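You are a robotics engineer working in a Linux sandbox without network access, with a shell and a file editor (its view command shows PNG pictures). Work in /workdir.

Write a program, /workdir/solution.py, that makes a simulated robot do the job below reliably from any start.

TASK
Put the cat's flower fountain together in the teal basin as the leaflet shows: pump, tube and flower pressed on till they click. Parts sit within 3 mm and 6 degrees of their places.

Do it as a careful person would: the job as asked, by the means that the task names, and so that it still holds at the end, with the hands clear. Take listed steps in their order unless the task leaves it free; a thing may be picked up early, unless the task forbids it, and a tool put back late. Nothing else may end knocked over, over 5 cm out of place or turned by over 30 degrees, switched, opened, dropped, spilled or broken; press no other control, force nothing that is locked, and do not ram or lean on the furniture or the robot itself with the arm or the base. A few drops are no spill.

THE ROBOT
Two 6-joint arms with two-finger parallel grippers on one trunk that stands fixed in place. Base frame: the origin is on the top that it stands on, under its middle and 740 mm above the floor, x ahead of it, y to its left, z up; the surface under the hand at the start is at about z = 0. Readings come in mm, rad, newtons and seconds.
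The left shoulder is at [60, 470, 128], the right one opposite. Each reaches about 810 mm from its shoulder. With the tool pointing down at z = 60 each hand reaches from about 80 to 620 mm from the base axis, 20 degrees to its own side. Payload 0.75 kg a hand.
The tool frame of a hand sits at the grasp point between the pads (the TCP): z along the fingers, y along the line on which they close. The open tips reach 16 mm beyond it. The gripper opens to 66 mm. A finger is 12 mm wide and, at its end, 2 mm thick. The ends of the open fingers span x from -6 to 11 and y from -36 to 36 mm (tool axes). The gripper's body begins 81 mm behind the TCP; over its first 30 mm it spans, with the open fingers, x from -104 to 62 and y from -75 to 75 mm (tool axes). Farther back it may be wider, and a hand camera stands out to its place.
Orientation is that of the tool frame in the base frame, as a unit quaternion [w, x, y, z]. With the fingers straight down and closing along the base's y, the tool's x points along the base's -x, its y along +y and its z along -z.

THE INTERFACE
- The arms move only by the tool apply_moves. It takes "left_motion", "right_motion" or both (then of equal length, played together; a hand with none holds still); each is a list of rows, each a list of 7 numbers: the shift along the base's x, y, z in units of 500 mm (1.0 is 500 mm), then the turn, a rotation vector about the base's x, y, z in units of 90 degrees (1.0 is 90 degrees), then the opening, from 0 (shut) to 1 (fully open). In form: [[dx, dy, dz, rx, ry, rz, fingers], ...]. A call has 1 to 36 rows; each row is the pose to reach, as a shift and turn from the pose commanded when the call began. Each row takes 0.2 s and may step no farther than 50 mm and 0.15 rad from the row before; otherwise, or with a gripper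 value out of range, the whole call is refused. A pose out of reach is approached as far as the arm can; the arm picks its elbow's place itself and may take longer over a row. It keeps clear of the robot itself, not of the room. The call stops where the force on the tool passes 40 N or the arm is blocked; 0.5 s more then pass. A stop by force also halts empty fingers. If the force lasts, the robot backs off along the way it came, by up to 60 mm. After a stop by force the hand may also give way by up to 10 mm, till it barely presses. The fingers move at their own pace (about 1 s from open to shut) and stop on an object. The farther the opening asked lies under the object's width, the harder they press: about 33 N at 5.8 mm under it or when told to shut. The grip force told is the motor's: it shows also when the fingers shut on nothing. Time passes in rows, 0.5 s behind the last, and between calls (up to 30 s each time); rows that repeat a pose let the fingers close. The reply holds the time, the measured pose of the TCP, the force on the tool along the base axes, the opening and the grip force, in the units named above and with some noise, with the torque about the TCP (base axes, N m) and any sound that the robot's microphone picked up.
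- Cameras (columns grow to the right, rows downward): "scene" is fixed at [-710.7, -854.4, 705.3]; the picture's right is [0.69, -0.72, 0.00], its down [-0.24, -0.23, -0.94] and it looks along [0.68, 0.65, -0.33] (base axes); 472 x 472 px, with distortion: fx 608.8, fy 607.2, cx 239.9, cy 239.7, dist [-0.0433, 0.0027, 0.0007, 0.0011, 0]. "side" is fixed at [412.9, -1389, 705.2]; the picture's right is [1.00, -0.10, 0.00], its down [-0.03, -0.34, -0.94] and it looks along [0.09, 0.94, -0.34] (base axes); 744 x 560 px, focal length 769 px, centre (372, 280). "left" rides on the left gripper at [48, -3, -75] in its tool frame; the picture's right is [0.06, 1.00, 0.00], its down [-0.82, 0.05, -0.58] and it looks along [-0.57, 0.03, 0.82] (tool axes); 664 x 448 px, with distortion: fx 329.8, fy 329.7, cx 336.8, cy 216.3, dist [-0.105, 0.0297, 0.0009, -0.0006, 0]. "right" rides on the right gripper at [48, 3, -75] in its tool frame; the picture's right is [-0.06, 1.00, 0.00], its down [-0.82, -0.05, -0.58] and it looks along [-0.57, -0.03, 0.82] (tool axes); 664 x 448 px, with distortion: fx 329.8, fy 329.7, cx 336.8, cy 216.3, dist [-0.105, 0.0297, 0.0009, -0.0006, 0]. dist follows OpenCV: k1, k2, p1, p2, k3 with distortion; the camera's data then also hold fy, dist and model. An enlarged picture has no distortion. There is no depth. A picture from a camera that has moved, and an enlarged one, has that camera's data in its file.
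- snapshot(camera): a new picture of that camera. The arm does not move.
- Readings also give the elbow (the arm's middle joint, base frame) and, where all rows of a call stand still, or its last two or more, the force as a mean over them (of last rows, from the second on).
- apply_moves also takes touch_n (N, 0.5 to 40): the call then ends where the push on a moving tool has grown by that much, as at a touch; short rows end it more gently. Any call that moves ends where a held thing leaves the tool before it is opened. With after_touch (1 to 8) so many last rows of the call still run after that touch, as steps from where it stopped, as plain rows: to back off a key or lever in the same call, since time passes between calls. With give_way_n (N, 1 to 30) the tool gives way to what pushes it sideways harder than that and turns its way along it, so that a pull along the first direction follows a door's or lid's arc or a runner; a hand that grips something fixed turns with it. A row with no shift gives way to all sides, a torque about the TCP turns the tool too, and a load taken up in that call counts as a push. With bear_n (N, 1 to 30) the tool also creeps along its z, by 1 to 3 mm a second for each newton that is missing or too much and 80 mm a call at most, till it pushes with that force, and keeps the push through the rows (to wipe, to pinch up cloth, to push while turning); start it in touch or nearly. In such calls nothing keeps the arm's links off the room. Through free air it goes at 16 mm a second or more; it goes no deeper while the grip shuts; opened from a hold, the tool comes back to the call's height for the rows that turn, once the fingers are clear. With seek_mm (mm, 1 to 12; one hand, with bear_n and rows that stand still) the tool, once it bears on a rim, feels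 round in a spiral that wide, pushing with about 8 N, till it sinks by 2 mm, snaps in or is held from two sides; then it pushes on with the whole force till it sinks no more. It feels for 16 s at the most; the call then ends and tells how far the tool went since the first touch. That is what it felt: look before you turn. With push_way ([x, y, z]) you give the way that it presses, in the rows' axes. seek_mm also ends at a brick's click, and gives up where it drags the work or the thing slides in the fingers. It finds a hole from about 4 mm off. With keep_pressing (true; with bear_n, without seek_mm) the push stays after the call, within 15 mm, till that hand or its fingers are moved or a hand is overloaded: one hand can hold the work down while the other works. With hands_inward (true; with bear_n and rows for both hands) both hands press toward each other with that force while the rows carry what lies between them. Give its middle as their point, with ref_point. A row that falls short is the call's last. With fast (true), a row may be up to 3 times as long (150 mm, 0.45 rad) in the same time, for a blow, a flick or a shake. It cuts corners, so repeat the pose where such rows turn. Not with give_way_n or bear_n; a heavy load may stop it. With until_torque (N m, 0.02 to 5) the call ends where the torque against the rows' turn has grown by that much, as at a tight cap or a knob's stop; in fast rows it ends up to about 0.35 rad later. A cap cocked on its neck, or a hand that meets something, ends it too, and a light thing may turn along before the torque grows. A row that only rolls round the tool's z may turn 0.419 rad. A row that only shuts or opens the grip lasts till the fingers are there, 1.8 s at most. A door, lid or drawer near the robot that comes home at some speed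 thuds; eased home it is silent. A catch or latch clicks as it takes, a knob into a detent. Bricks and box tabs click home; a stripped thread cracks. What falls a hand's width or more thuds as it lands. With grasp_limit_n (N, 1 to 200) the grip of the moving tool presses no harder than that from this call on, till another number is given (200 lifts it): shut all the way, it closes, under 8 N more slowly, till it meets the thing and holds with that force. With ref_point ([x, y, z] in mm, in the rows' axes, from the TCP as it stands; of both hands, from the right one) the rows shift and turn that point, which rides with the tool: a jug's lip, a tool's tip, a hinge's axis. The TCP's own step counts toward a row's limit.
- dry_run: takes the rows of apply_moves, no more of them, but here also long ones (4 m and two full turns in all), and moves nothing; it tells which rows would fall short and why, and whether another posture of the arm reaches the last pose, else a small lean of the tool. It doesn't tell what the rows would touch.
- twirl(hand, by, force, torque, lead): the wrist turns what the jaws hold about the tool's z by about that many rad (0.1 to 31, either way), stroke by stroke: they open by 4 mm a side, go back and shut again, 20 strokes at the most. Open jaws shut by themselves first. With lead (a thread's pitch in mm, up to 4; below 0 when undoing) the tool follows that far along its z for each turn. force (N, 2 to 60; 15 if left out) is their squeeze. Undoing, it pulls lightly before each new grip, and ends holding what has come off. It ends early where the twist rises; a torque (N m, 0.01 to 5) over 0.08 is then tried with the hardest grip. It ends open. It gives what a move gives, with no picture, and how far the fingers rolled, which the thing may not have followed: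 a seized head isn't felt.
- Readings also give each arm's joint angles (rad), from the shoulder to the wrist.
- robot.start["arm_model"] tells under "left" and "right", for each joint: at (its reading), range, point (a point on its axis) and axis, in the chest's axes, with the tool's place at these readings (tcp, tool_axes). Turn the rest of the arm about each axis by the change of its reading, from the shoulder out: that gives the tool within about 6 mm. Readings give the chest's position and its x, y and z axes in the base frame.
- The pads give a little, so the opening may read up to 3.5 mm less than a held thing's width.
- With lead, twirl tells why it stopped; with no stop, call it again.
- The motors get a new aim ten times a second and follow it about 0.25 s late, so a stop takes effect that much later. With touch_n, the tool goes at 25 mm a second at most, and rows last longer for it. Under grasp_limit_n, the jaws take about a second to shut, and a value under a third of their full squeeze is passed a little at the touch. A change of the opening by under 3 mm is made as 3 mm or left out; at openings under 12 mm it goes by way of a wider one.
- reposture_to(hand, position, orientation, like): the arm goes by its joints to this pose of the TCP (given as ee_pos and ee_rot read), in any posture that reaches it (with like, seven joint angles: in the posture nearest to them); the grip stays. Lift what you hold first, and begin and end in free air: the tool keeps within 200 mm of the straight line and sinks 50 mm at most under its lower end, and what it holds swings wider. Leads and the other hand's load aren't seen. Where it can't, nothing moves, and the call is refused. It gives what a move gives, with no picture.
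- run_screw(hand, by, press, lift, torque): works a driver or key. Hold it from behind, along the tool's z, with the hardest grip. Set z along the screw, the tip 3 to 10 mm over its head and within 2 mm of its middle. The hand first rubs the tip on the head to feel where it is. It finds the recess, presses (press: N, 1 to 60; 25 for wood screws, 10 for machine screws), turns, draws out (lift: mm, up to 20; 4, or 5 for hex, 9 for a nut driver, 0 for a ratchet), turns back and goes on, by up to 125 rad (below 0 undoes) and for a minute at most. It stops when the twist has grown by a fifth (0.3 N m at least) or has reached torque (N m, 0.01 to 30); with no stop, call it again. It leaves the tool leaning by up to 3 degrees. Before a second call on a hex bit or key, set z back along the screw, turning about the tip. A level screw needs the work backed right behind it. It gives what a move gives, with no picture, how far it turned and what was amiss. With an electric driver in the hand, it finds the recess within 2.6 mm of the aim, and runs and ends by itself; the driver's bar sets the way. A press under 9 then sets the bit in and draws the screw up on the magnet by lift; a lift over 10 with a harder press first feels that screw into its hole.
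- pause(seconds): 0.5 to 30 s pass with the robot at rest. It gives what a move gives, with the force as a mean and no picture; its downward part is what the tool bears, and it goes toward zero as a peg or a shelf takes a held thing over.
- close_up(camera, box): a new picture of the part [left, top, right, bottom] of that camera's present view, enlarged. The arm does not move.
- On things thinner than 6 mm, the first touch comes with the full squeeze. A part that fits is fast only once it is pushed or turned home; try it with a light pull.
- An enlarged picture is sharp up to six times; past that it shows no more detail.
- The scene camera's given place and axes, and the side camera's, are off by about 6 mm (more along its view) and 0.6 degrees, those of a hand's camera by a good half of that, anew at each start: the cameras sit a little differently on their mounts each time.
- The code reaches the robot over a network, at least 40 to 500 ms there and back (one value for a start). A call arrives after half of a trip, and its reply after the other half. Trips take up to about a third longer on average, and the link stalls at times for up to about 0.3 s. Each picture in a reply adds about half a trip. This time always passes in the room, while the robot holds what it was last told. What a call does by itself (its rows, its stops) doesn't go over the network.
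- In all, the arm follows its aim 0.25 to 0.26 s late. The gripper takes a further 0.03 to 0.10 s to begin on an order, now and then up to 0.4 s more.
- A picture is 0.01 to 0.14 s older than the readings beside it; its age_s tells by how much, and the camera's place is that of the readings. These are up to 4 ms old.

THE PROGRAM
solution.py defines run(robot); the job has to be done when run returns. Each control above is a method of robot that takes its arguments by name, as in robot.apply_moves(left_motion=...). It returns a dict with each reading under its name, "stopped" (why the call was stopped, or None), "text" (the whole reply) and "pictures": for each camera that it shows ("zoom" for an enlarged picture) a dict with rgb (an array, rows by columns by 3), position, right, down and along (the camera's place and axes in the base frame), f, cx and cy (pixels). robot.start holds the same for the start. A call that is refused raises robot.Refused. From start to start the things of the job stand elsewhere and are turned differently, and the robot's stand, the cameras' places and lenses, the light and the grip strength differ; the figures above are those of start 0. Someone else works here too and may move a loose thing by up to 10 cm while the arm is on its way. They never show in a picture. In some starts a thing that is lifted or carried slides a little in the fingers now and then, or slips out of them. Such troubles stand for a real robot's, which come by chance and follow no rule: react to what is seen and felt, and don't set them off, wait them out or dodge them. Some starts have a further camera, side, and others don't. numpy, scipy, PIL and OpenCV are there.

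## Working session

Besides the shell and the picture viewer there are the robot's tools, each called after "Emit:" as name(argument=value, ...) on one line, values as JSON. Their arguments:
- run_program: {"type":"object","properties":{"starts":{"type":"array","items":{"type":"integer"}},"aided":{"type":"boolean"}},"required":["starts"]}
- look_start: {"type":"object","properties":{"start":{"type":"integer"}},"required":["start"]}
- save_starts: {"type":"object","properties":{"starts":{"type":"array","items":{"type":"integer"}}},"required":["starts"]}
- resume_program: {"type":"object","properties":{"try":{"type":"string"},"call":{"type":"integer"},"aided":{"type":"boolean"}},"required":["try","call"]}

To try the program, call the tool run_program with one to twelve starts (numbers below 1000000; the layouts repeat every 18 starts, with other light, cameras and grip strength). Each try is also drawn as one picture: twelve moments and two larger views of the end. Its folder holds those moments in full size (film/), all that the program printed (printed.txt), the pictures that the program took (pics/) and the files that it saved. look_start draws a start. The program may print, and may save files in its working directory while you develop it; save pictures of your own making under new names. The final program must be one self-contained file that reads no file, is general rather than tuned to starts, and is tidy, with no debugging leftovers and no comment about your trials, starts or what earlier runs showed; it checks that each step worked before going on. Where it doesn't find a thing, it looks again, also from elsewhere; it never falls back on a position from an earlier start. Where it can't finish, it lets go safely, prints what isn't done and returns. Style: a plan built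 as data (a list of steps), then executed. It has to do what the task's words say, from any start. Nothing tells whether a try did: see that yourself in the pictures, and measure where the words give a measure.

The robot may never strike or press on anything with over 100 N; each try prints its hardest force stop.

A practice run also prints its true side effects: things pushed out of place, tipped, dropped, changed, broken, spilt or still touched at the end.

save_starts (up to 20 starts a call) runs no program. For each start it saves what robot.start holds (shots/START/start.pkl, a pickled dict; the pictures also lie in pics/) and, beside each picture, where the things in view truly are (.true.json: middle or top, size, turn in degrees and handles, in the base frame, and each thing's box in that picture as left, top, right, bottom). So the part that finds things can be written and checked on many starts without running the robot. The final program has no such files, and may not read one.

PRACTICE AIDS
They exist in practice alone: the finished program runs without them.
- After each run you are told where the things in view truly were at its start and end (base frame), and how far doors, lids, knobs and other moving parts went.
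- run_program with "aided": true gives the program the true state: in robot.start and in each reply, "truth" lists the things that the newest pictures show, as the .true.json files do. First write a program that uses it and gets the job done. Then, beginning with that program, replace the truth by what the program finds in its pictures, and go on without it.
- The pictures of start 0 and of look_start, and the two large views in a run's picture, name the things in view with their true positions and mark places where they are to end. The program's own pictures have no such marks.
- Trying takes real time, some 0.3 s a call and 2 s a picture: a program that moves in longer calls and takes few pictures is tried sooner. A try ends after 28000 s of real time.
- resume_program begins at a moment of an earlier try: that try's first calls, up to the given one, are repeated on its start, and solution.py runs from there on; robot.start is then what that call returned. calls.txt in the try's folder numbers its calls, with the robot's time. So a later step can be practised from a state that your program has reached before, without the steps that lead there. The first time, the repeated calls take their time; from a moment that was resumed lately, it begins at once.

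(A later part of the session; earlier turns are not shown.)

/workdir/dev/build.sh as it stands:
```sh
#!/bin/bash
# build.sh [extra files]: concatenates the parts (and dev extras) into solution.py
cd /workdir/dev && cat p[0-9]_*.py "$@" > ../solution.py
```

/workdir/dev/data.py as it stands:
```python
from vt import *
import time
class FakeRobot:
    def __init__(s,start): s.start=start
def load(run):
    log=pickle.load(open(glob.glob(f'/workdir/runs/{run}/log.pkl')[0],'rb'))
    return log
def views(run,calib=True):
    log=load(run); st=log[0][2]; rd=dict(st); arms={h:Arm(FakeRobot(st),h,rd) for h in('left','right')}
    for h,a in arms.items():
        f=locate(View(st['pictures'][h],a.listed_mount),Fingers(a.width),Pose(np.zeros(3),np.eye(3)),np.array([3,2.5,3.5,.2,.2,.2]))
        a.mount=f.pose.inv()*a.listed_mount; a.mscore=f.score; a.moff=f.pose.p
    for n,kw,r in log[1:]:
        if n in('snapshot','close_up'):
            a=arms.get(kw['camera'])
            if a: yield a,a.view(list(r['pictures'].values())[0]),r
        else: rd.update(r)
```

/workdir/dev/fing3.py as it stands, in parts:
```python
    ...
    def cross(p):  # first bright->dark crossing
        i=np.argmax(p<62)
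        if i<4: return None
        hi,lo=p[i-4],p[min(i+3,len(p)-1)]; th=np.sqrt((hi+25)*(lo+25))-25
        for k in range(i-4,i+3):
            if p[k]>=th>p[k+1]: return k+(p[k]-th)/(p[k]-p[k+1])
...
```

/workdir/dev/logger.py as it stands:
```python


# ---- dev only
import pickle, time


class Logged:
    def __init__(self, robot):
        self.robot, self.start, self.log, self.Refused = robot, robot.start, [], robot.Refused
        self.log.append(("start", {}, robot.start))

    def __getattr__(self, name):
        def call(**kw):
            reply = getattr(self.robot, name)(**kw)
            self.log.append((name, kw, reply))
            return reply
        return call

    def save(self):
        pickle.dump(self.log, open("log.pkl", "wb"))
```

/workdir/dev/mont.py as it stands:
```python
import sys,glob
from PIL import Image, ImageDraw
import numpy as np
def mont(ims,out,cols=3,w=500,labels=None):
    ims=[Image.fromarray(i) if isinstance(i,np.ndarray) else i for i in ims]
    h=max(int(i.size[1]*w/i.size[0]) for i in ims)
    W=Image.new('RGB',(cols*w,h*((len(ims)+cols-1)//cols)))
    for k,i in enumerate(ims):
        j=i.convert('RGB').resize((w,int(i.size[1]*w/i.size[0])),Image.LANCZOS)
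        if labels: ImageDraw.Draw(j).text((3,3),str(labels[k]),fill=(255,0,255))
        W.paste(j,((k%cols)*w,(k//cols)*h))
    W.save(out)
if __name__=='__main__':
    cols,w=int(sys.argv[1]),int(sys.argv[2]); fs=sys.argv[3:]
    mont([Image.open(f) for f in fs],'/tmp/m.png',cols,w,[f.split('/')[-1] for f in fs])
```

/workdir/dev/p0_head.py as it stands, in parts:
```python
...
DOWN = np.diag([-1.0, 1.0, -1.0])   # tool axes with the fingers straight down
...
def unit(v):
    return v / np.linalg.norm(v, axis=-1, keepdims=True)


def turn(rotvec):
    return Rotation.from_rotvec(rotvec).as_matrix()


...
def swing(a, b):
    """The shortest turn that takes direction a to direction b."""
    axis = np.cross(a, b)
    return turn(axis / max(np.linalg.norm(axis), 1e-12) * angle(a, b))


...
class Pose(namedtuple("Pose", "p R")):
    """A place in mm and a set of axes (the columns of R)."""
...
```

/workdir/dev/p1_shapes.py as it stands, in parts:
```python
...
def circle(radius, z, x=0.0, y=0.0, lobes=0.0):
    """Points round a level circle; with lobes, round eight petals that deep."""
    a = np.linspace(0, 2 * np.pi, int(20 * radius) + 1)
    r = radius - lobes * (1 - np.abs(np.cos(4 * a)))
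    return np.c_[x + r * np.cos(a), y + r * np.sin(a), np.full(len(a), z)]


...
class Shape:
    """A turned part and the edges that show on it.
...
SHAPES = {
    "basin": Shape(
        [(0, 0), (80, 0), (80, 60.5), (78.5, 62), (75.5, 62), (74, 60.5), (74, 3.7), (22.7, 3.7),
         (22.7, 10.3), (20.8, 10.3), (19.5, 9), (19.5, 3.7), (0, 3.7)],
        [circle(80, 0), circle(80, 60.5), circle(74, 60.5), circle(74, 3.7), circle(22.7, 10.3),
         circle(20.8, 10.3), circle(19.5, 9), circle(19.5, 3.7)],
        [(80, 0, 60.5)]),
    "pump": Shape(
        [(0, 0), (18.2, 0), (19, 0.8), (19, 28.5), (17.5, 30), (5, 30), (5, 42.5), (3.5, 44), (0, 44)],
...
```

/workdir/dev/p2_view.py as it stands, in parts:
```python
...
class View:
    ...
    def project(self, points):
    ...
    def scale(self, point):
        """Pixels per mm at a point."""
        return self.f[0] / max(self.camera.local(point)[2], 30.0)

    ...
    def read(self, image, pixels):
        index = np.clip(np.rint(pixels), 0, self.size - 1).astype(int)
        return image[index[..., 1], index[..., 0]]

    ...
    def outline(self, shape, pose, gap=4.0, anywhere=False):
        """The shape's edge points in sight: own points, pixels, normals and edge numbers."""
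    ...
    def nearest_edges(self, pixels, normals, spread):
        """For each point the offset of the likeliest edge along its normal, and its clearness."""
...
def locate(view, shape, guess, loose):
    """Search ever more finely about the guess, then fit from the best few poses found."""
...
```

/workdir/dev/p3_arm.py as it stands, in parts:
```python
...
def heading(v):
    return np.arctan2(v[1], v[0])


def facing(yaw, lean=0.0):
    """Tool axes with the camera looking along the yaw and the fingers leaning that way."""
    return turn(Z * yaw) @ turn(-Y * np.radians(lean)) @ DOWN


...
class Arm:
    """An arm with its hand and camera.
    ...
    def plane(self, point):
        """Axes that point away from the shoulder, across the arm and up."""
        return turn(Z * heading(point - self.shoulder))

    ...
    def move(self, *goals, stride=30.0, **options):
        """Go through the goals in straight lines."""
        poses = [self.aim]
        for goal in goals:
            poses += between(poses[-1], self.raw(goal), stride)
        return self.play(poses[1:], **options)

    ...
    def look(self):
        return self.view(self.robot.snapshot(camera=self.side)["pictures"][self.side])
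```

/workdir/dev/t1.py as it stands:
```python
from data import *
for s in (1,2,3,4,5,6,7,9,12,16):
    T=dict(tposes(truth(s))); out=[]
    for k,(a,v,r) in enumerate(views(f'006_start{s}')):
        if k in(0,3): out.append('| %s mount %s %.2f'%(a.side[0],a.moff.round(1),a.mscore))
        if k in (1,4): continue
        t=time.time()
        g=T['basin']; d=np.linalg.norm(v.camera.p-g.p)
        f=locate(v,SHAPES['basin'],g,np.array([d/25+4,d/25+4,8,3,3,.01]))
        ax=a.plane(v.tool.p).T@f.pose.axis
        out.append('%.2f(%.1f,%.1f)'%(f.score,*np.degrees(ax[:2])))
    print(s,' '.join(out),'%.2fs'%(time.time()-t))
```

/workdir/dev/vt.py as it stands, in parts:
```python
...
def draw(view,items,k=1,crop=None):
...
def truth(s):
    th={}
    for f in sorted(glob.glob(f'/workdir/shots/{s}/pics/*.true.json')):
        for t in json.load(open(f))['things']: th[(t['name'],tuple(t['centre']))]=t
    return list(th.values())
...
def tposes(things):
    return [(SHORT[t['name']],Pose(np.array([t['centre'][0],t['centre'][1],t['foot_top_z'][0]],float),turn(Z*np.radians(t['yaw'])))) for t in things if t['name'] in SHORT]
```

View /tmp/m.png

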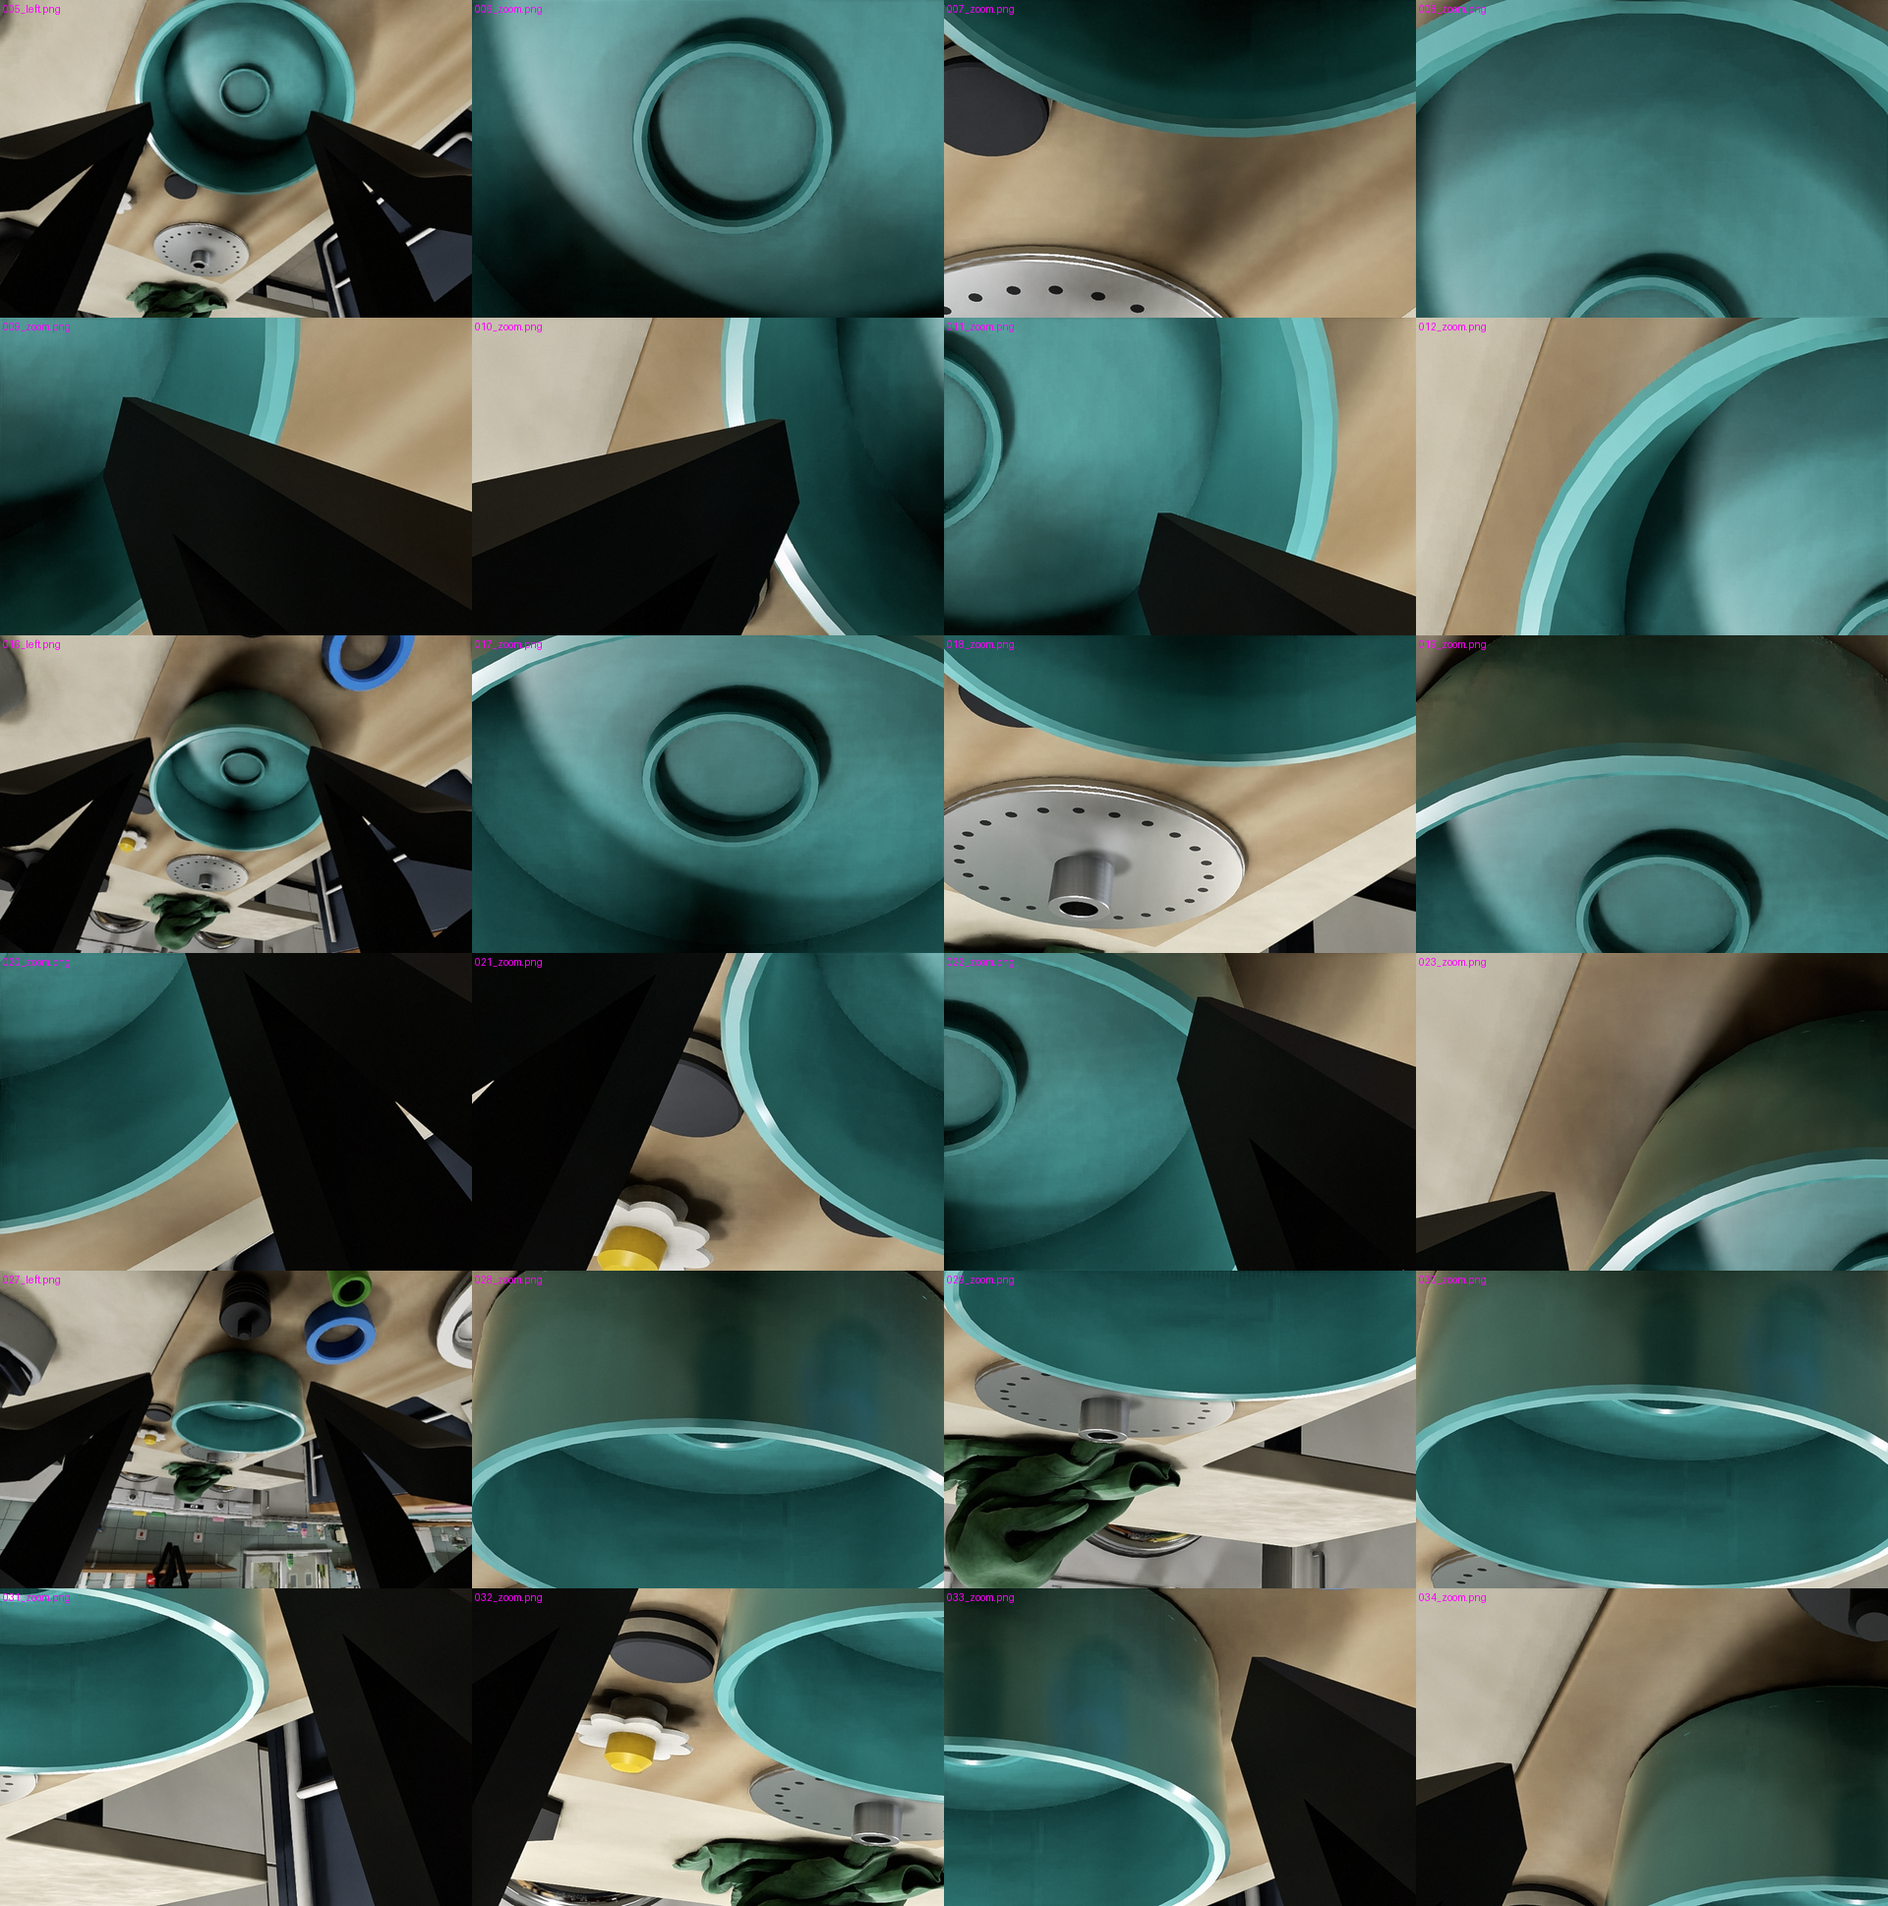

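```bash
cd /workdir/dev && cat > bundle.py <<'E'
from data import *
def bundle(groups,poses,circ,section,fixed=(),spans=(1.0,.8,.6,.5,.4,.3,.25,.2,.2,.2),walls=lambda c:[],skin=None):
    """groups: list of lists of views; circ: array (n,2) r,z; section: fn(circ)->profile"""
    circ=np.array(circ,float); c0=circ.copy(); n=len(circ)
    for span in spans:
        sh=Shape(section(circ),[circle(r,z) for r,z in circ]); A=[];B=[];W=[];K=[]
        for gi,(vs,pose) in enumerate(zip(groups,poses)):
            for v in vs:
                own,px,nr,num=v.outline(sh,pose,gap=6)
                if len(own)<3: continue
                sc=v.scale(pose.p); off,cl=v.nearest_edges(px,nr,max(span*sc,.9))
                arm=own@pose.R.T
                g=np.stack([((v.project(arm+pose.p+.01*e)-px)*nr).sum(1)/.01 for e in np.eye(3)],1)
                a=np.zeros((len(own),6*len(groups)+2*n)); a[:,6*gi:6*gi+6]=np.c_[g,np.cross(arm,g)]
                rad=unit(own*[1,1,0])@pose.R.T
                a[np.arange(len(own)),6*len(groups)+2*num]=(g*rad).sum(1); a[np.arange(len(own)),6*len(groups)+2*num+1]=g@pose.axis
                A.append(a/sc);B.append(off/sc);W.append(cl);K.append(num)
        A=np.vstack(A);B=np.concatenate(B);W=np.concatenate(W);K=np.concatenate(K)
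        pri=np.r_[np.tile([1e-4]*3+[1,1,1e4],len(groups)),np.full(2*n,.5)]
        for i,j in fixed: pri[6*len(groups)+2*i+j]=1e6
        back=np.r_[np.zeros(6*len(groups)),(c0-circ).ravel()]
        x=np.zeros(A.shape[1])
        for _ in range(6):
            w=W/(1+((B-A@x)/(0.8*span))**2)**2
            x=np.linalg.solve(A.T@(A*w[:,None])+np.diag(pri),A.T@(w*B)+pri*back)
        poses=[Pose(p.p+x[6*i:6*i+3],turn(x[6*i+3:6*i+6])@p.R) for i,p in enumerate(poses)]
        circ=circ+x[6*len(groups):].reshape(-1,2)
    for i in range(n): print(i,circ[i],'n',(K==i).sum(),'agree %.2f'%np.mean((W*np.exp(-.5*(B/.25)**2))[K==i]) if (K==i).any() else '')
    return poses,circ,Shape(section(circ),[circle(r,z) for r,z in circ])
if __name__=='__main__':
    vs=[v for a,v,r in views('007_start4')]; groups=[vs[i*8:i*8+8] for i in range(3)]
    g=dict(tposes(truth(4)))['basin']
    circ=[(79.75,1),(79.75,60.5),(78.2,62),(75.3,62),(73.8,60.5),(73.8,3.7),(22.7,10.3),(20.8,10.3),(19.5,9),(19.5,3.7),(22.7,3.7)]
    sec=lambda c:[(0,0),c[0],c[1],c[2],c[3],c[4],c[5],c[10],c[6],c[7],c[8],c[9],(0,c[9][1])]
    sh=Shape(sec(circ),[circle(r,z) for r,z in circ])
    poses=[locate(G[0],sh,g,np.array([12,12,8,2,2,.01])).pose for G in groups]
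    poses,circ,sh=bundle(groups,poses,circ,sec,fixed=[(1,0),(2,1),(3,1)])
    for p in poses: print(p.p,np.degrees(p.axis))
    mont([draw(groups[i][j],[(sh,poses[i])],1) for i,j in((0,1),(0,7),(0,6),(1,4),(2,5),(2,6))],'/tmp/m.png',3,664)
E
python3 bundle.py
```

```text
0 [79.39  0.93] n 367 agree 0.54
1 [79.75 60.47] n 1233 agree 0.87
2 [78.27 62.  ] n 2270 agree 0.86
3 [75.21 62.  ] n 2394 agree 0.79
4 [73.71 60.47] n 2085 agree 0.93
5 [73.89  3.39] n 1329 agree 0.18
6 [23.02  8.56] n 701 agree 0.56
7 [21.14  9.84] n 659 agree 0.41
8 [18.97  8.93] n 563 agree 0.59
9 [19.81  3.98] n 221 agree 0.32
10 [21.83  4.02] n 173 agree 0.45
[274.8   26.47   5.5 ] [-0.2  -2.03 57.26]
[274.86  26.73   2.66] [ 0.06 -1.91 57.26]
[274.01  25.91  -1.46] [ 0.59 -1.64 57.27]
```

View /tmp/m.png

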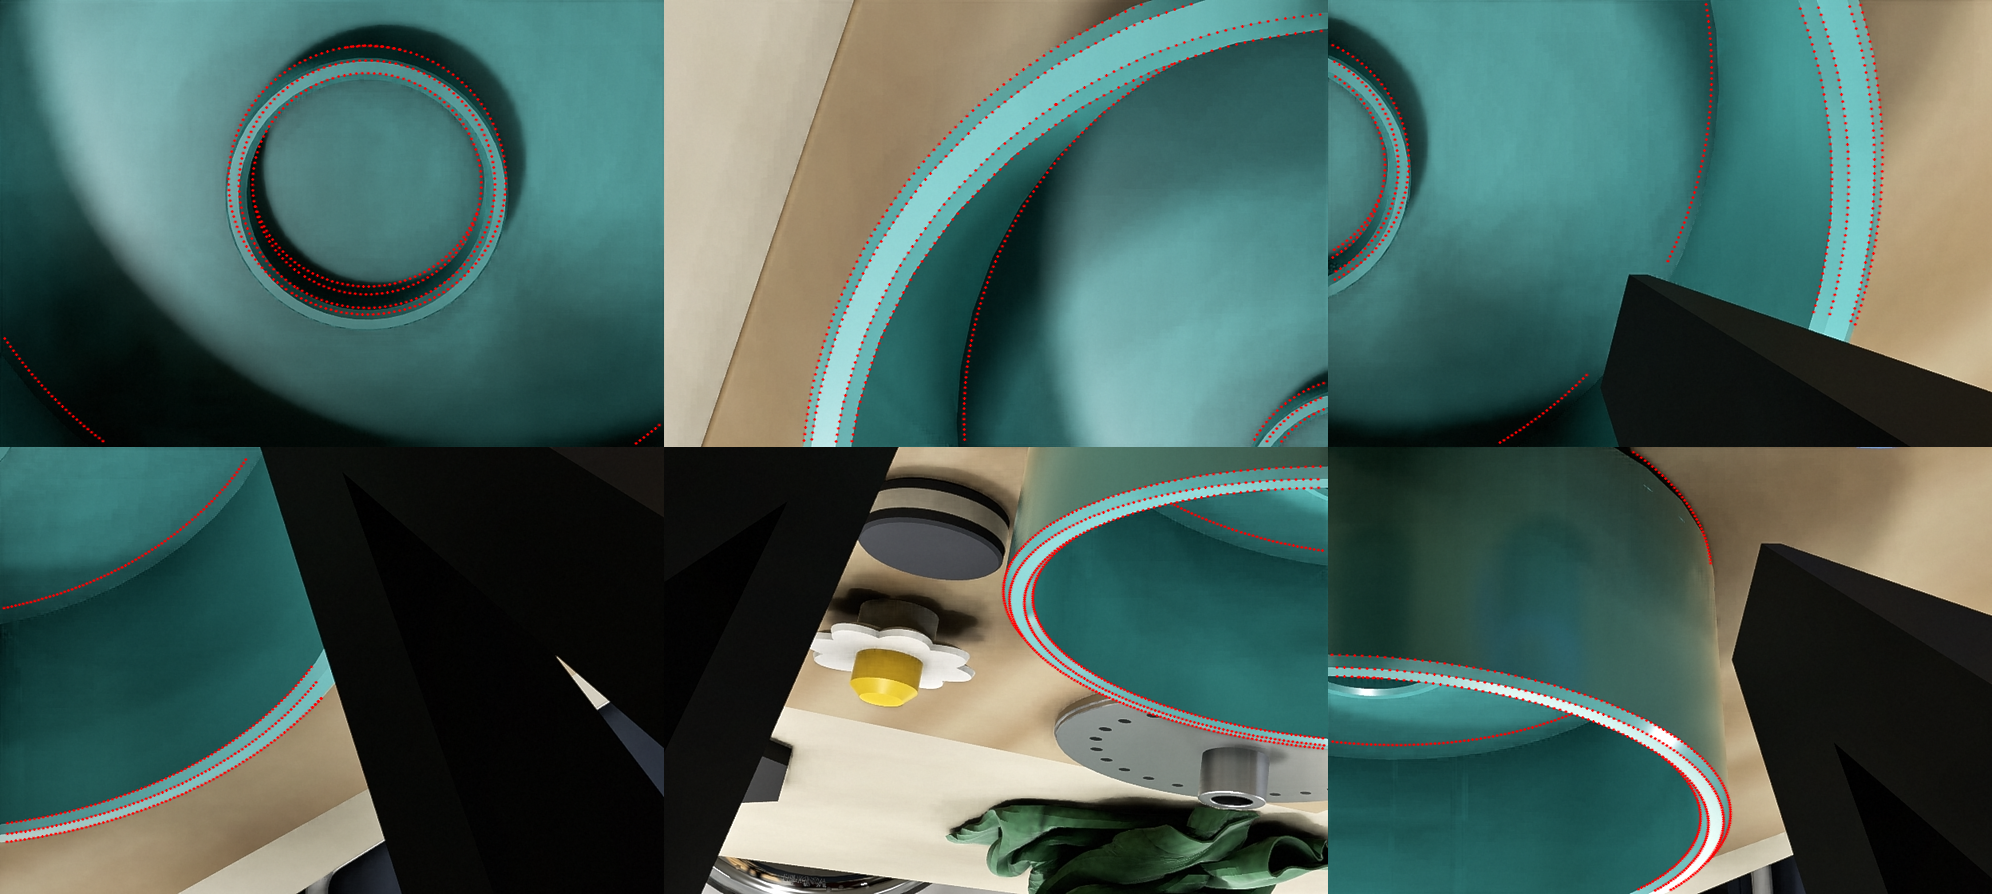

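```bash
cd /workdir/dev && cat > b2.py <<'E'
from bundle import *
vs=[v for a,v,r in views('007_start4')]; groups=[vs[i*8:i*8+8] for i in range(3)]
g=dict(tposes(truth(4)))['basin']
sec=lambda c:[(0,0),c[0],c[1],c[2],c[3],c[4],c[5],c[10],c[6],c[7],c[8],c[9],(0,c[9][1])]
poses=[Pose(np.array(p),swing(Z,unit(np.radians(a)))) for p,a in (([274.8,26.47,5.5],[-.2,-2.03,57.26]),([274.86,26.73,2.66],[.06,-1.91,57.26]),([274.01,25.91,-1.46],[.59,-1.64,57.27]))]
def sc(r,z):
    t=[]
    for G,p in zip(groups,poses):
        for v in G[1:]:
            sh=Shape([(0,0),(80,0),(80,62),(74,62),(74,z-.1),(0,z-.1)],[circle(r,z)]); own,px,nr,num=v.outline(sh,p)
            if len(own)>3: off,cl=v.nearest_edges(px,nr,1.5); t.append(cl*np.exp(-.5*(off/1.5)**2))
    return np.concatenate(t).mean()
print([(z,round(sc(73.7,z),2)) for z in np.arange(4,12,.5)])
for r in np.arange(18,24.1,.5): print(r,np.array([sc(r,z) for z in np.arange(6,20,1.)]))
E
python3 b2.py
```

```text
[(np.float64(4.0), np.float64(0.18)), (np.float64(4.5), np.float64(0.18)), (np.float64(5.0), np.float64(0.19)), (np.float64(5.5), np.float64(0.21)), (np.float64(6.0), np.float64(0.22)), (np.float64(6.5), np.float64(0.24)), (np.float64(7.0), np.float64(0.27)), (np.float64(7.5), np.float64(0.45)), (np.float64(8.0), np.float64(0.85)), (np.float64(8.5), np.float64(0.71)), (np.float64(9.0), np.float64(0.35)), (np.float64(9.5), np.float64(0.24)), (np.float64(10.0), np.float64(0.19)), (np.float64(10.5), np.float64(0.17)), (np.float64(11.0), np.float64(0.17)), (np.float64(11.5), np.float64(0.17))]
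18.0 [0.39 0.36 0.44 0.41 0.37 0.38 0.34 0.24 0.25 0.34 0.26 0.34 0.38 0.24]
18.5 [0.37 0.43 0.47 0.51 0.49 0.43 0.45 0.31 0.34 0.34 0.37 0.39 0.33 0.24]
19.0 [0.37 0.43 0.48 0.64 0.52 0.42 0.45 0.45 0.47 0.41 0.44 0.42 0.28 0.27]
19.5 [0.35 0.41 0.57 0.47 0.51 0.47 0.33 0.47 0.85 0.34 0.38 0.43 0.31 0.25]
20.0 [0.43 0.43 0.33 0.34 0.39 0.46 0.48 0.51 0.36 0.34 0.48 0.46 0.3  0.23]
20.5 [0.45 0.41 0.36 0.32 0.37 0.44 0.43 0.44 0.39 0.69 0.57 0.38 0.29 0.26]
21.0 [0.43 0.42 0.4  0.41 0.41 0.38 0.39 0.47 0.3  0.55 0.55 0.37 0.28 0.29]
21.5 [0.41 0.37 0.4  0.47 0.44 0.43 0.43 0.47 0.31 0.16 0.31 0.3  0.34 0.3 ]
22.0 [0.39 0.38 0.38 0.36 0.4  0.45 0.51 0.53 0.44 0.25 0.32 0.29 0.25 0.25]
22.5 [0.52 0.51 0.4  0.34 0.35 0.37 0.48 0.46 0.65 0.92 0.46 0.27 0.25 0.21]
23.0 [0.45 0.47 0.58 0.57 0.47 0.37 0.47 0.38 0.62 0.79 0.45 0.33 0.29 0.26]
23.5 [0.36 0.38 0.4  0.49 0.48 0.44 0.51 0.45 0.46 0.34 0.31 0.33 0.26 0.32]
24.0 [0.31 0.33 0.35 0.38 0.37 0.51 0.44 0.46 0.38 0.23 0.27 0.28 0.26 0.26]
```

```bash
cd /workdir/dev && cat > b2.py <<'E'
from bundle import *
vs=[v for a,v,r in views('007_start4')]; groups=[vs[i*8:i*8+8] for i in range(3)]
sec=lambda c:[(0,0),c[0],c[1],c[2],c[3],c[4],c[5],c[10],c[6],c[7],c[8],c[9],(0,c[9][1])]
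poses=[Pose(np.array(p),swing(Z,unit(np.radians(a)))) for p,a in (([274.8,26.47,5.5],[-.2,-2.03,57.26]),([274.86,26.73,2.66],[.06,-1.91,57.26]),([274.01,25.91,-1.46],[.59,-1.64,57.27]))]
circ=[(79.75,1),(79.75,60.5),(78.25,62),(75.25,62),(73.75,60.5),(73.75,8),(22.7,15),(20.7,15),(19.5,14),(19.5,8),(22.7,8)]
poses,circ,sh=bundle(groups,poses,circ,sec,fixed=[(1,0),(2,1),(3,1)],spans=(.5,.4,.3,.25,.2,.2,.2))
for p in poses: print(p.p,np.degrees(p.axis))
mont([draw(groups[i][j],[(sh,poses[i])],1) for i,j in((0,1),(1,1),(2,6))],'/tmp/m.png',3,664)
E
python3 b2.py; cat dims.py | head -70
```

```text
0 [79.5  1.1] n 441 agree 0.46
1 [79.75 60.47] n 1228 agree 0.88
2 [78.27 62.  ] n 2270 agree 0.86
3 [75.21 62.  ] n 2393 agree 0.79
4 [73.71 60.46] n 2090 agree 0.93
5 [73.72  8.13] n 1343 agree 0.83
6 [22.54 15.11] n 790 agree 0.91
7 [20.69 15.14] n 709 agree 0.81
8 [19.49 13.86] n 659 agree 0.83
9 [19.51  8.11] n 260 agree 0.77
10 [22.93  8.14] n 397 agree 0.76
[274.81  26.46   5.5 ] [-0.21 -2.02 57.26]
[274.86  26.69   2.64] [ 0.06 -1.89 57.26]
[274.    25.91  -1.46] [ 0.59 -1.65 57.27]
from vt import *
import inspect
from scipy.spatial import cKDTree
from PIL import Image
exec(open('dev/shapes0.py').read())
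def loadpic(f):
    p=json.load(open(f+'.json')); p['rgb']=np.array(Image.open(f+'.png').convert('RGB')); return p
log=pickle.load(open('runs/004_start8/log.pkl','rb'))
Zs=[(SHORT[t],r['pictures']['zoom'],i) for i,(t,r,c) in enumerate([l for l in log if 'zoom' in l[1].get('pictures',{})])]
def tp(s,n): return [p for m,p in tposes(truth(s)) if m==n][0]
extra={'basin':[2,7],'pump':[6],'collar':[6],'tube':[6],'dish':[5,6],'pod':[3],'flower':[3],'disc':[4]}
for n in sys.argv[1:]:
    mk=MK[n]; par={k:float(v.default) for k,v in inspect.signature(mk).parameters.items()}; par0=dict(par); keys=list(par)
    obs=[]
    for m,p,i in Zs:
        if m==n and i!=4: obs.append([View(p),tp(8,n),np.array([10,10,4,1,1,3.]) if i>15 else np.array([10,10,4,.5,.5,2])])
    if n=='basin':
        for t,r,c in log:
            if t=='fountain basin' and 'left' in r['pictures']: obs.append([View(r['pictures']['left']),tp(8,n),np.array([10,10,4,1,1,3.])])
    for i in extra[n]: obs.append([View(loadpic(f'runs/002_start0/pics/00{i}_zoom')),tp(0,n),np.array([10,10,4,.5,.5,2])])
    for o in obs:
        v=o[0]; v.covered=cv2.dilate(cv2.morphologyEx((v.rgb.max(2)<32).astype(np.uint8),cv2.MORPH_OPEN,np.ones((25,25))),np.ones((9,9))) if n in('dish','disc','flower') else v.covered
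        o.append(locate([v],mk(**par),o[1],o[2]).pose)
    for it in range(14):
        sh=mk(**par); shs=[mk(**{**par,k:par[k]+.02}) for k in keys]
        N=len(keys)+6*len(obs); H=np.zeros((N,N)); g=np.zeros(N); sc=[]
        for j,(v,pr,loose,pose) in enumerate(obs):
            own,px,nr,num=v.outline(sh,pose); s=v.scale(pose.p); wd=max(s*(.8 if it<6 else .4),1)
            off,cl=v.nearest_edges(px,nr,wd); arm=own@pose.R.T
            gr=np.stack([((v.project(arm+pose.p+.01*e)-px)*nr).sum(1)/.01 for e in np.eye(3)],1)
            A=np.zeros((len(own),N)); A[:,len(keys)+6*j:len(keys)+6*j+6]=np.c_[gr,np.cross(arm,gr)]
            eye=pose.local(v.camera.p)
            for k,s2 in enumerate(shs):
                p2,t2,n2=s2.edges(eye,.3)
                if not len(p2): continue
                dd,ix=cKDTree(np.c_[p2,n2*100]).query(np.c_[own,num*100]); d=p2[ix]-own; d-=(d*t2[ix]).sum(1)[:,None]*t2[ix]
                d[dd>.5]=0; d[np.linalg.norm(d,axis=1)>.04]=0
                A[:,k]=(gr*(d@pose.R.T)).sum(1)/.02
            w=cl/(1+(off/wd/.8)**2)**2/(max(.35,.1*s)**2*max(len(own),30)/60)
            H+=A.T@(A*w[:,None]); g+=A.T@(w*off)
            F=np.kron(np.eye(2),pr.R.T)/np.r_[loose[:3],np.radians(loose[3:])][:,None]; sl=slice(len(keys)+6*j,len(keys)+6*j+6)
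            H[sl,sl]+=F.T@F; g[sl]+=F.T@F@np.r_[pr.p-pose.p,rotvec(pr.R@pose.R.T)]
            sc.append((cl*np.exp(-.5*(off/max(.9,.35*s))**2)).mean())
        for k,key in enumerate(keys): H[k,k]+=1; g[k]+=par0[key]-par[key]
        st=np.linalg.solve(H,g)
        for k,key in enumerate(keys): par[key]+=st[k]
        for j,o in enumerate(obs):
            d=st[len(keys)+6*j:][:6]; o[3]=Pose(o[3].p+d[:3],turn(d[3:])@o[3].R)
    sd=np.sqrt(np.diag(np.linalg.inv(H)))
    print(n,', '.join(f'{k}={par[k]:.2f}({sd[i]:.2f})' for i,k in enumerate(keys)),np.array(sc))
    print('   dz',np.array([(o[3].p-o[1].p)[2] for o in obs]))
    mont([draw(o[0],[(mk(**par),o[3])],2,8) for o in obs],f'/tmp/d_{n}.png',3,600)
```

View /tmp/m.png

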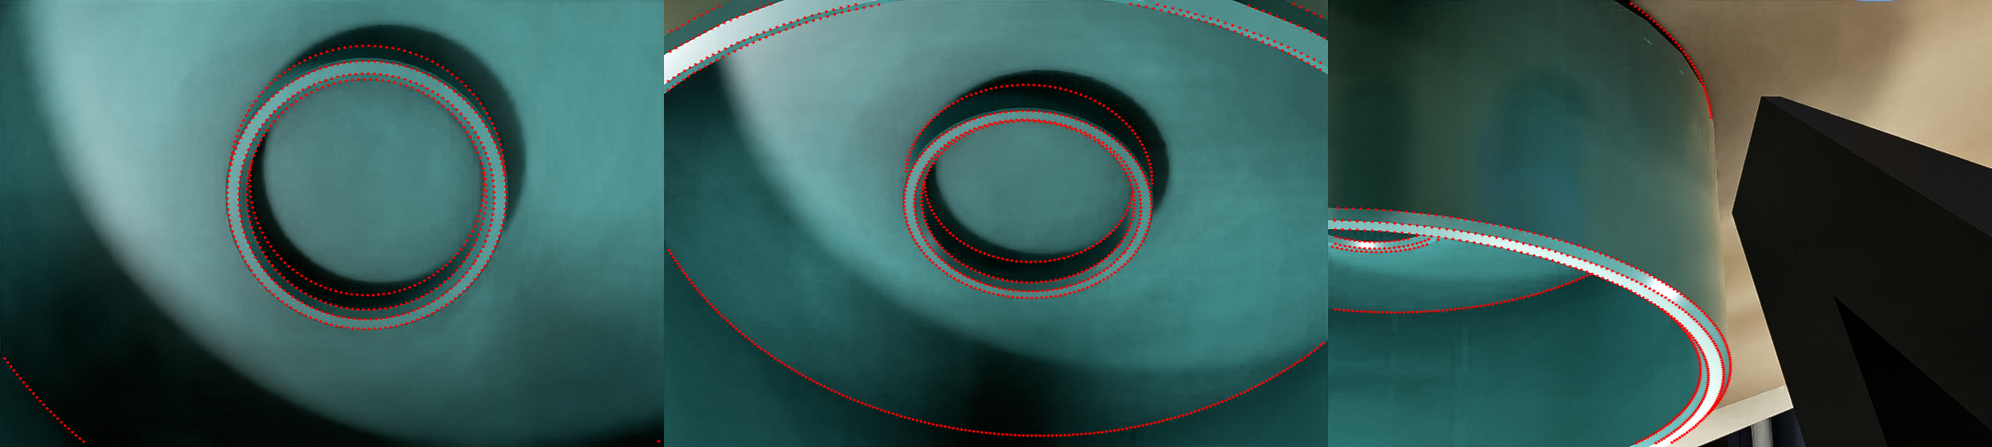

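```bash
cd /workdir/dev && python3 - <<'E'
s=open('p1_shapes.py').read()
a=s.index('    "basin": Shape('); b=s.index('    "pump": Shape(')
s=s[:a]+'''    "basin": Shape(
        [(0, 0), (79.75, 0), (79.75, 60.5), (78.25, 62), (75.25, 62), (73.75, 60.5), (73.75, 8), (22.6, 8),
         (22.6, 15), (20.7, 15), (19.5, 13.8), (19.5, 8), (0, 8)],
        [circle(79.6, 1), circle(79.75, 60.5), circle(78.25, 62), circle(75.25, 62), circle(73.75, 60.5),
         circle(73.75, 8), circle(22.6, 15), circle(20.7, 15), circle(19.5, 13.8), circle(19.5, 8)],
        [(79.75, 0, 60.5)]),
'''+s[b:]
open('p1_shapes.py','w').write(s)
E
python3 t1.py | sed 's/mount \[[^]]*\]//g'
cat > exp6.py <<'E'


def run(robot):
    robot = Logged(robot)
    readings = dict(robot.start)
    arms = [Arm(robot, s, readings) for s in ("left", "right")]
    T = {t["name"]: np.array(t["centre"]) for t in robot.start["truth"]}
    for arm, names in zip(arms, (["filter dish", "riser tube", "fountain pump", "foam collar"], ["drinking disc", "flower spout", "charcoal pod"])):
        for n in names:
            c = T[n]; P = arm.plane(c); yaw = heading(P[:, 0]); big = n in ("filter dish", "drinking disc")
            for off, lean in (((5, 0, 130), 0), ((-60, 0, 115), 15), ((-110 if big else -80, 0, 95), 35)):
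                arm.move(Pose(c * [1, 1, 0] + P @ off + [0, 0, 15 * (n == "riser tube")], facing(yaw, lean))); robot.pause(seconds=0.5); v = arm.look()
                pts = ((0, 0, 0), (0, 55, 0), (0, -55, 0), (-70, 0, 0), (70, 0, 0)) if big else ((0, 0, 0),)
                for pt in pts:
                    u, w = v.project(c + P @ pt)
                    b = int(v.scale(c) * (42 if n == "riser tube" else 40)); a = int(b * 1.48)
                    u, w = np.clip(u, a, 664 - a), np.clip(w, b, 448 - b)
                    robot.close_up(camera=arm.side, box=[int(u - a), int(w - b), int(u - a) + 2 * a, int(w - b) + 2 * b])
        arm.move(Pose(np.array([280, 300 * np.sign(arm.shoulder[1]), 230.]), DOWN))
    robot.save()
E
./build.sh logger.py exp6.py
```

```text
1 | l  0.98 0.72(-0.4,-3.3) 0.64(-0.4,-2.7) | r  0.92 0.49(-0.5,-0.7) 0.60(-0.2,-0.6) 0.77(-0.4,-3.0) 0.78(-0.4,-2.9) 0.76(-0.2,-2.9) 0.73(-0.3,-0.5) 0.71(-0.1,-0.4) 0.79(-0.2,-0.5) 0.35s
2 | l  0.97 0.71(-0.8,-1.4) 0.69(-0.9,0.6) | r  0.97 0.75(-0.7,2.7) 0.72(-0.5,4.3) 0.77(-0.9,-0.3) 0.79(-0.8,-0.3) 0.74(-0.9,-0.2) 0.84(-0.5,3.7) 0.82(-0.4,3.8) 0.84(-0.6,3.7) 0.34s
3 | l  0.98 0.73(1.4,-0.4) 0.74(1.5,-0.5) | r  0.95 0.62(0.7,-3.1) 0.59(1.0,-3.2) 0.80(1.4,-0.4) 0.82(1.6,-0.5) 0.79(1.6,-0.5) 0.71(0.9,-2.9) 0.72(1.2,-2.7) 0.75(1.0,-2.9) 0.34s
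4 | l  0.98 0.74(1.6,-0.9) 0.74(1.7,-0.3) | r  0.95 0.57(0.5,-1.2) 0.53(0.6,-0.8) 0.79(1.4,-0.5) 0.82(1.7,-0.5) 0.78(1.7,-0.6) 0.68(0.6,-0.9) 0.69(0.7,-0.7) 0.70(0.5,-0.9) 0.35s
5 | l  0.95 0.56(0.5,1.3) 0.56(0.3,0.4) | r  0.94 0.63(-0.4,1.6) 0.66(-0.1,3.5) 0.60(-0.0,0.9) 0.62(0.2,1.0) 0.67(0.5,0.8) 0.78(-0.2,2.7) 0.77(0.3,2.8) 0.82(-0.0,2.7) 0.32s
6 | l  0.97 0.61(1.1,-4.7) 0.60(1.3,-4.9) | r  0.92 0.64(-2.7,-0.2) 0.65(-2.5,0.8) 0.65(1.0,-4.7) 0.71(1.3,-4.6) 0.69(1.3,-4.7) 0.74(-2.7,0.3) 0.76(-2.6,0.3) 0.80(-2.6,0.3) 0.38s
7 | l  0.98 0.77(2.5,1.3) 0.76(2.5,1.9) | r  0.97 0.53(-0.9,2.5) 0.52(-0.7,5.6) 0.83(2.2,1.6) 0.82(2.5,1.7) 0.81(2.5,1.5) 0.64(-0.8,4.3) 0.65(-0.4,4.6) 0.67(-0.6,4.4) 0.32s
9 | l  0.98 0.69(2.1,1.2) 0.68(1.7,-0.0) | r  0.95 0.60(0.4,0.5) 0.59(0.4,2.3) 0.77(1.8,0.7) 0.79(2.0,0.6) 0.77(2.1,0.5) 0.75(0.5,1.7) 0.71(0.8,1.8) 0.75(0.5,1.7) 0.36s
12 | l  0.98 0.78(-0.8,2.1) 0.75(-1.0,4.4) | r  0.97 0.72(-1.3,-1.3) 0.68(-1.3,-1.5) 0.79(-1.2,3.5) 0.81(-0.9,3.5) 0.79(-1.1,3.4) 0.82(-1.5,-1.4) 0.82(-1.3,-1.3) 0.83(-1.4,-1.4) 0.34s
16 | l  0.98 0.76(0.4,-2.4) 0.68(0.5,-3.4) | r  0.96 0.57(2.0,-0.3) 0.66(2.1,-0.9) 0.78(0.4,-2.9) 0.80(0.4,-2.8) 0.79(0.5,-2.9) 0.71(1.9,-0.7) 0.74(2.2,-0.6) 0.79(2.0,-0.6) 0.28s
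```

Emit:
run_program(starts=[4], aided=true)

```text
start 4: the program ran to its end; ended at 93 s after 110 calls; force stops 0; side effects: none; picture: runs/008_start4/film.png
truly, at the start (base frame, mm): fountain basin middle [269.0, 17.0, 39.0], turned -96.0 degrees; foam collar middle [292.0, 161.0, 19.0], turned -96.0 degrees; filter dish middle [398.0, 277.0, 18.0], turned -96.0 degrees; charcoal pod middle [182.0, -96.0, 15.0], turned -96.0 degrees; charcoal pod middle [258.0, -124.0, 15.0], turned -96.0 degrees; drinking disc middle [339.0, -264.0, 21.0], turned -96.0 degrees; fountain pump middle [209.0, 147.0, 30.0], turned -96.0 degrees; riser tube middle [228.0, 218.0, 42.0], turned -96.0 degrees; flower spout middle [183.0, -187.0, 24.0], turned -96.0 degrees; flower fountain board middle [311.0, 13.0, 12.0], turned -96.0 degrees; flower fountain leaflet middle [651.0, 365.0, 133.0], turned -87.0 degrees
truly, at the end (base frame, mm): fountain basin middle [269.0, 17.0, 39.0], turned -96.0 degrees; foam collar middle [292.0, 161.0, 19.0], turned -96.0 degrees; filter dish middle [398.0, 277.0, 18.0], turned -96.0 degrees; charcoal pod middle [182.0, -96.0, 15.0], turned -96.0 degrees; charcoal pod middle [258.0, -124.0, 15.0], turned -96.0 degrees; drinking disc middle [293.0, -242.0, 21.0], turned -98.0 degrees; fountain pump middle [209.0, 147.0, 30.0], turned -96.0 degrees; riser tube middle [228.0, 218.0, 42.0], turned -96.0 degrees; flower spout middle [183.0, -187.0, 24.0], turned -96.0 degrees; green t-shirt middle [361.0, -502.0, 32.0], its own corners (two of the hem, then the upper outer ends) [[365.0, -581.0, 1.0], [357.0, -509.0, 1.0], [459.0, -453.0, 1.0], [284.0, -557.0, 1.0]], the middle of its top edge [383.0, -418.0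, 5.0], 20% lying open; flower fountain board middle [311.0, 13.0, 12.0], turned -96.0 degrees; flower fountain leaflet middle [651.0, 365.0, 133.0], turned -87.0 degrees
```

```bash
cd /workdir && python3 - <<'E'
import glob,sys
sys.path.insert(0,'dev')
from mont import mont
from PIL import Image
fs=sorted(glob.glob('runs/008_start4/pics/*_zoom.png')); print(len(fs))
pick=[0,1,3,6,8,9,10,11,13,14,17,20,23,24,25,29,32,34,35,37,38,41,43,44]
mont([Image.open(fs[i]) for i in pick],'/tmp/m.png',4,480,pick)
E
```

```text
45
```

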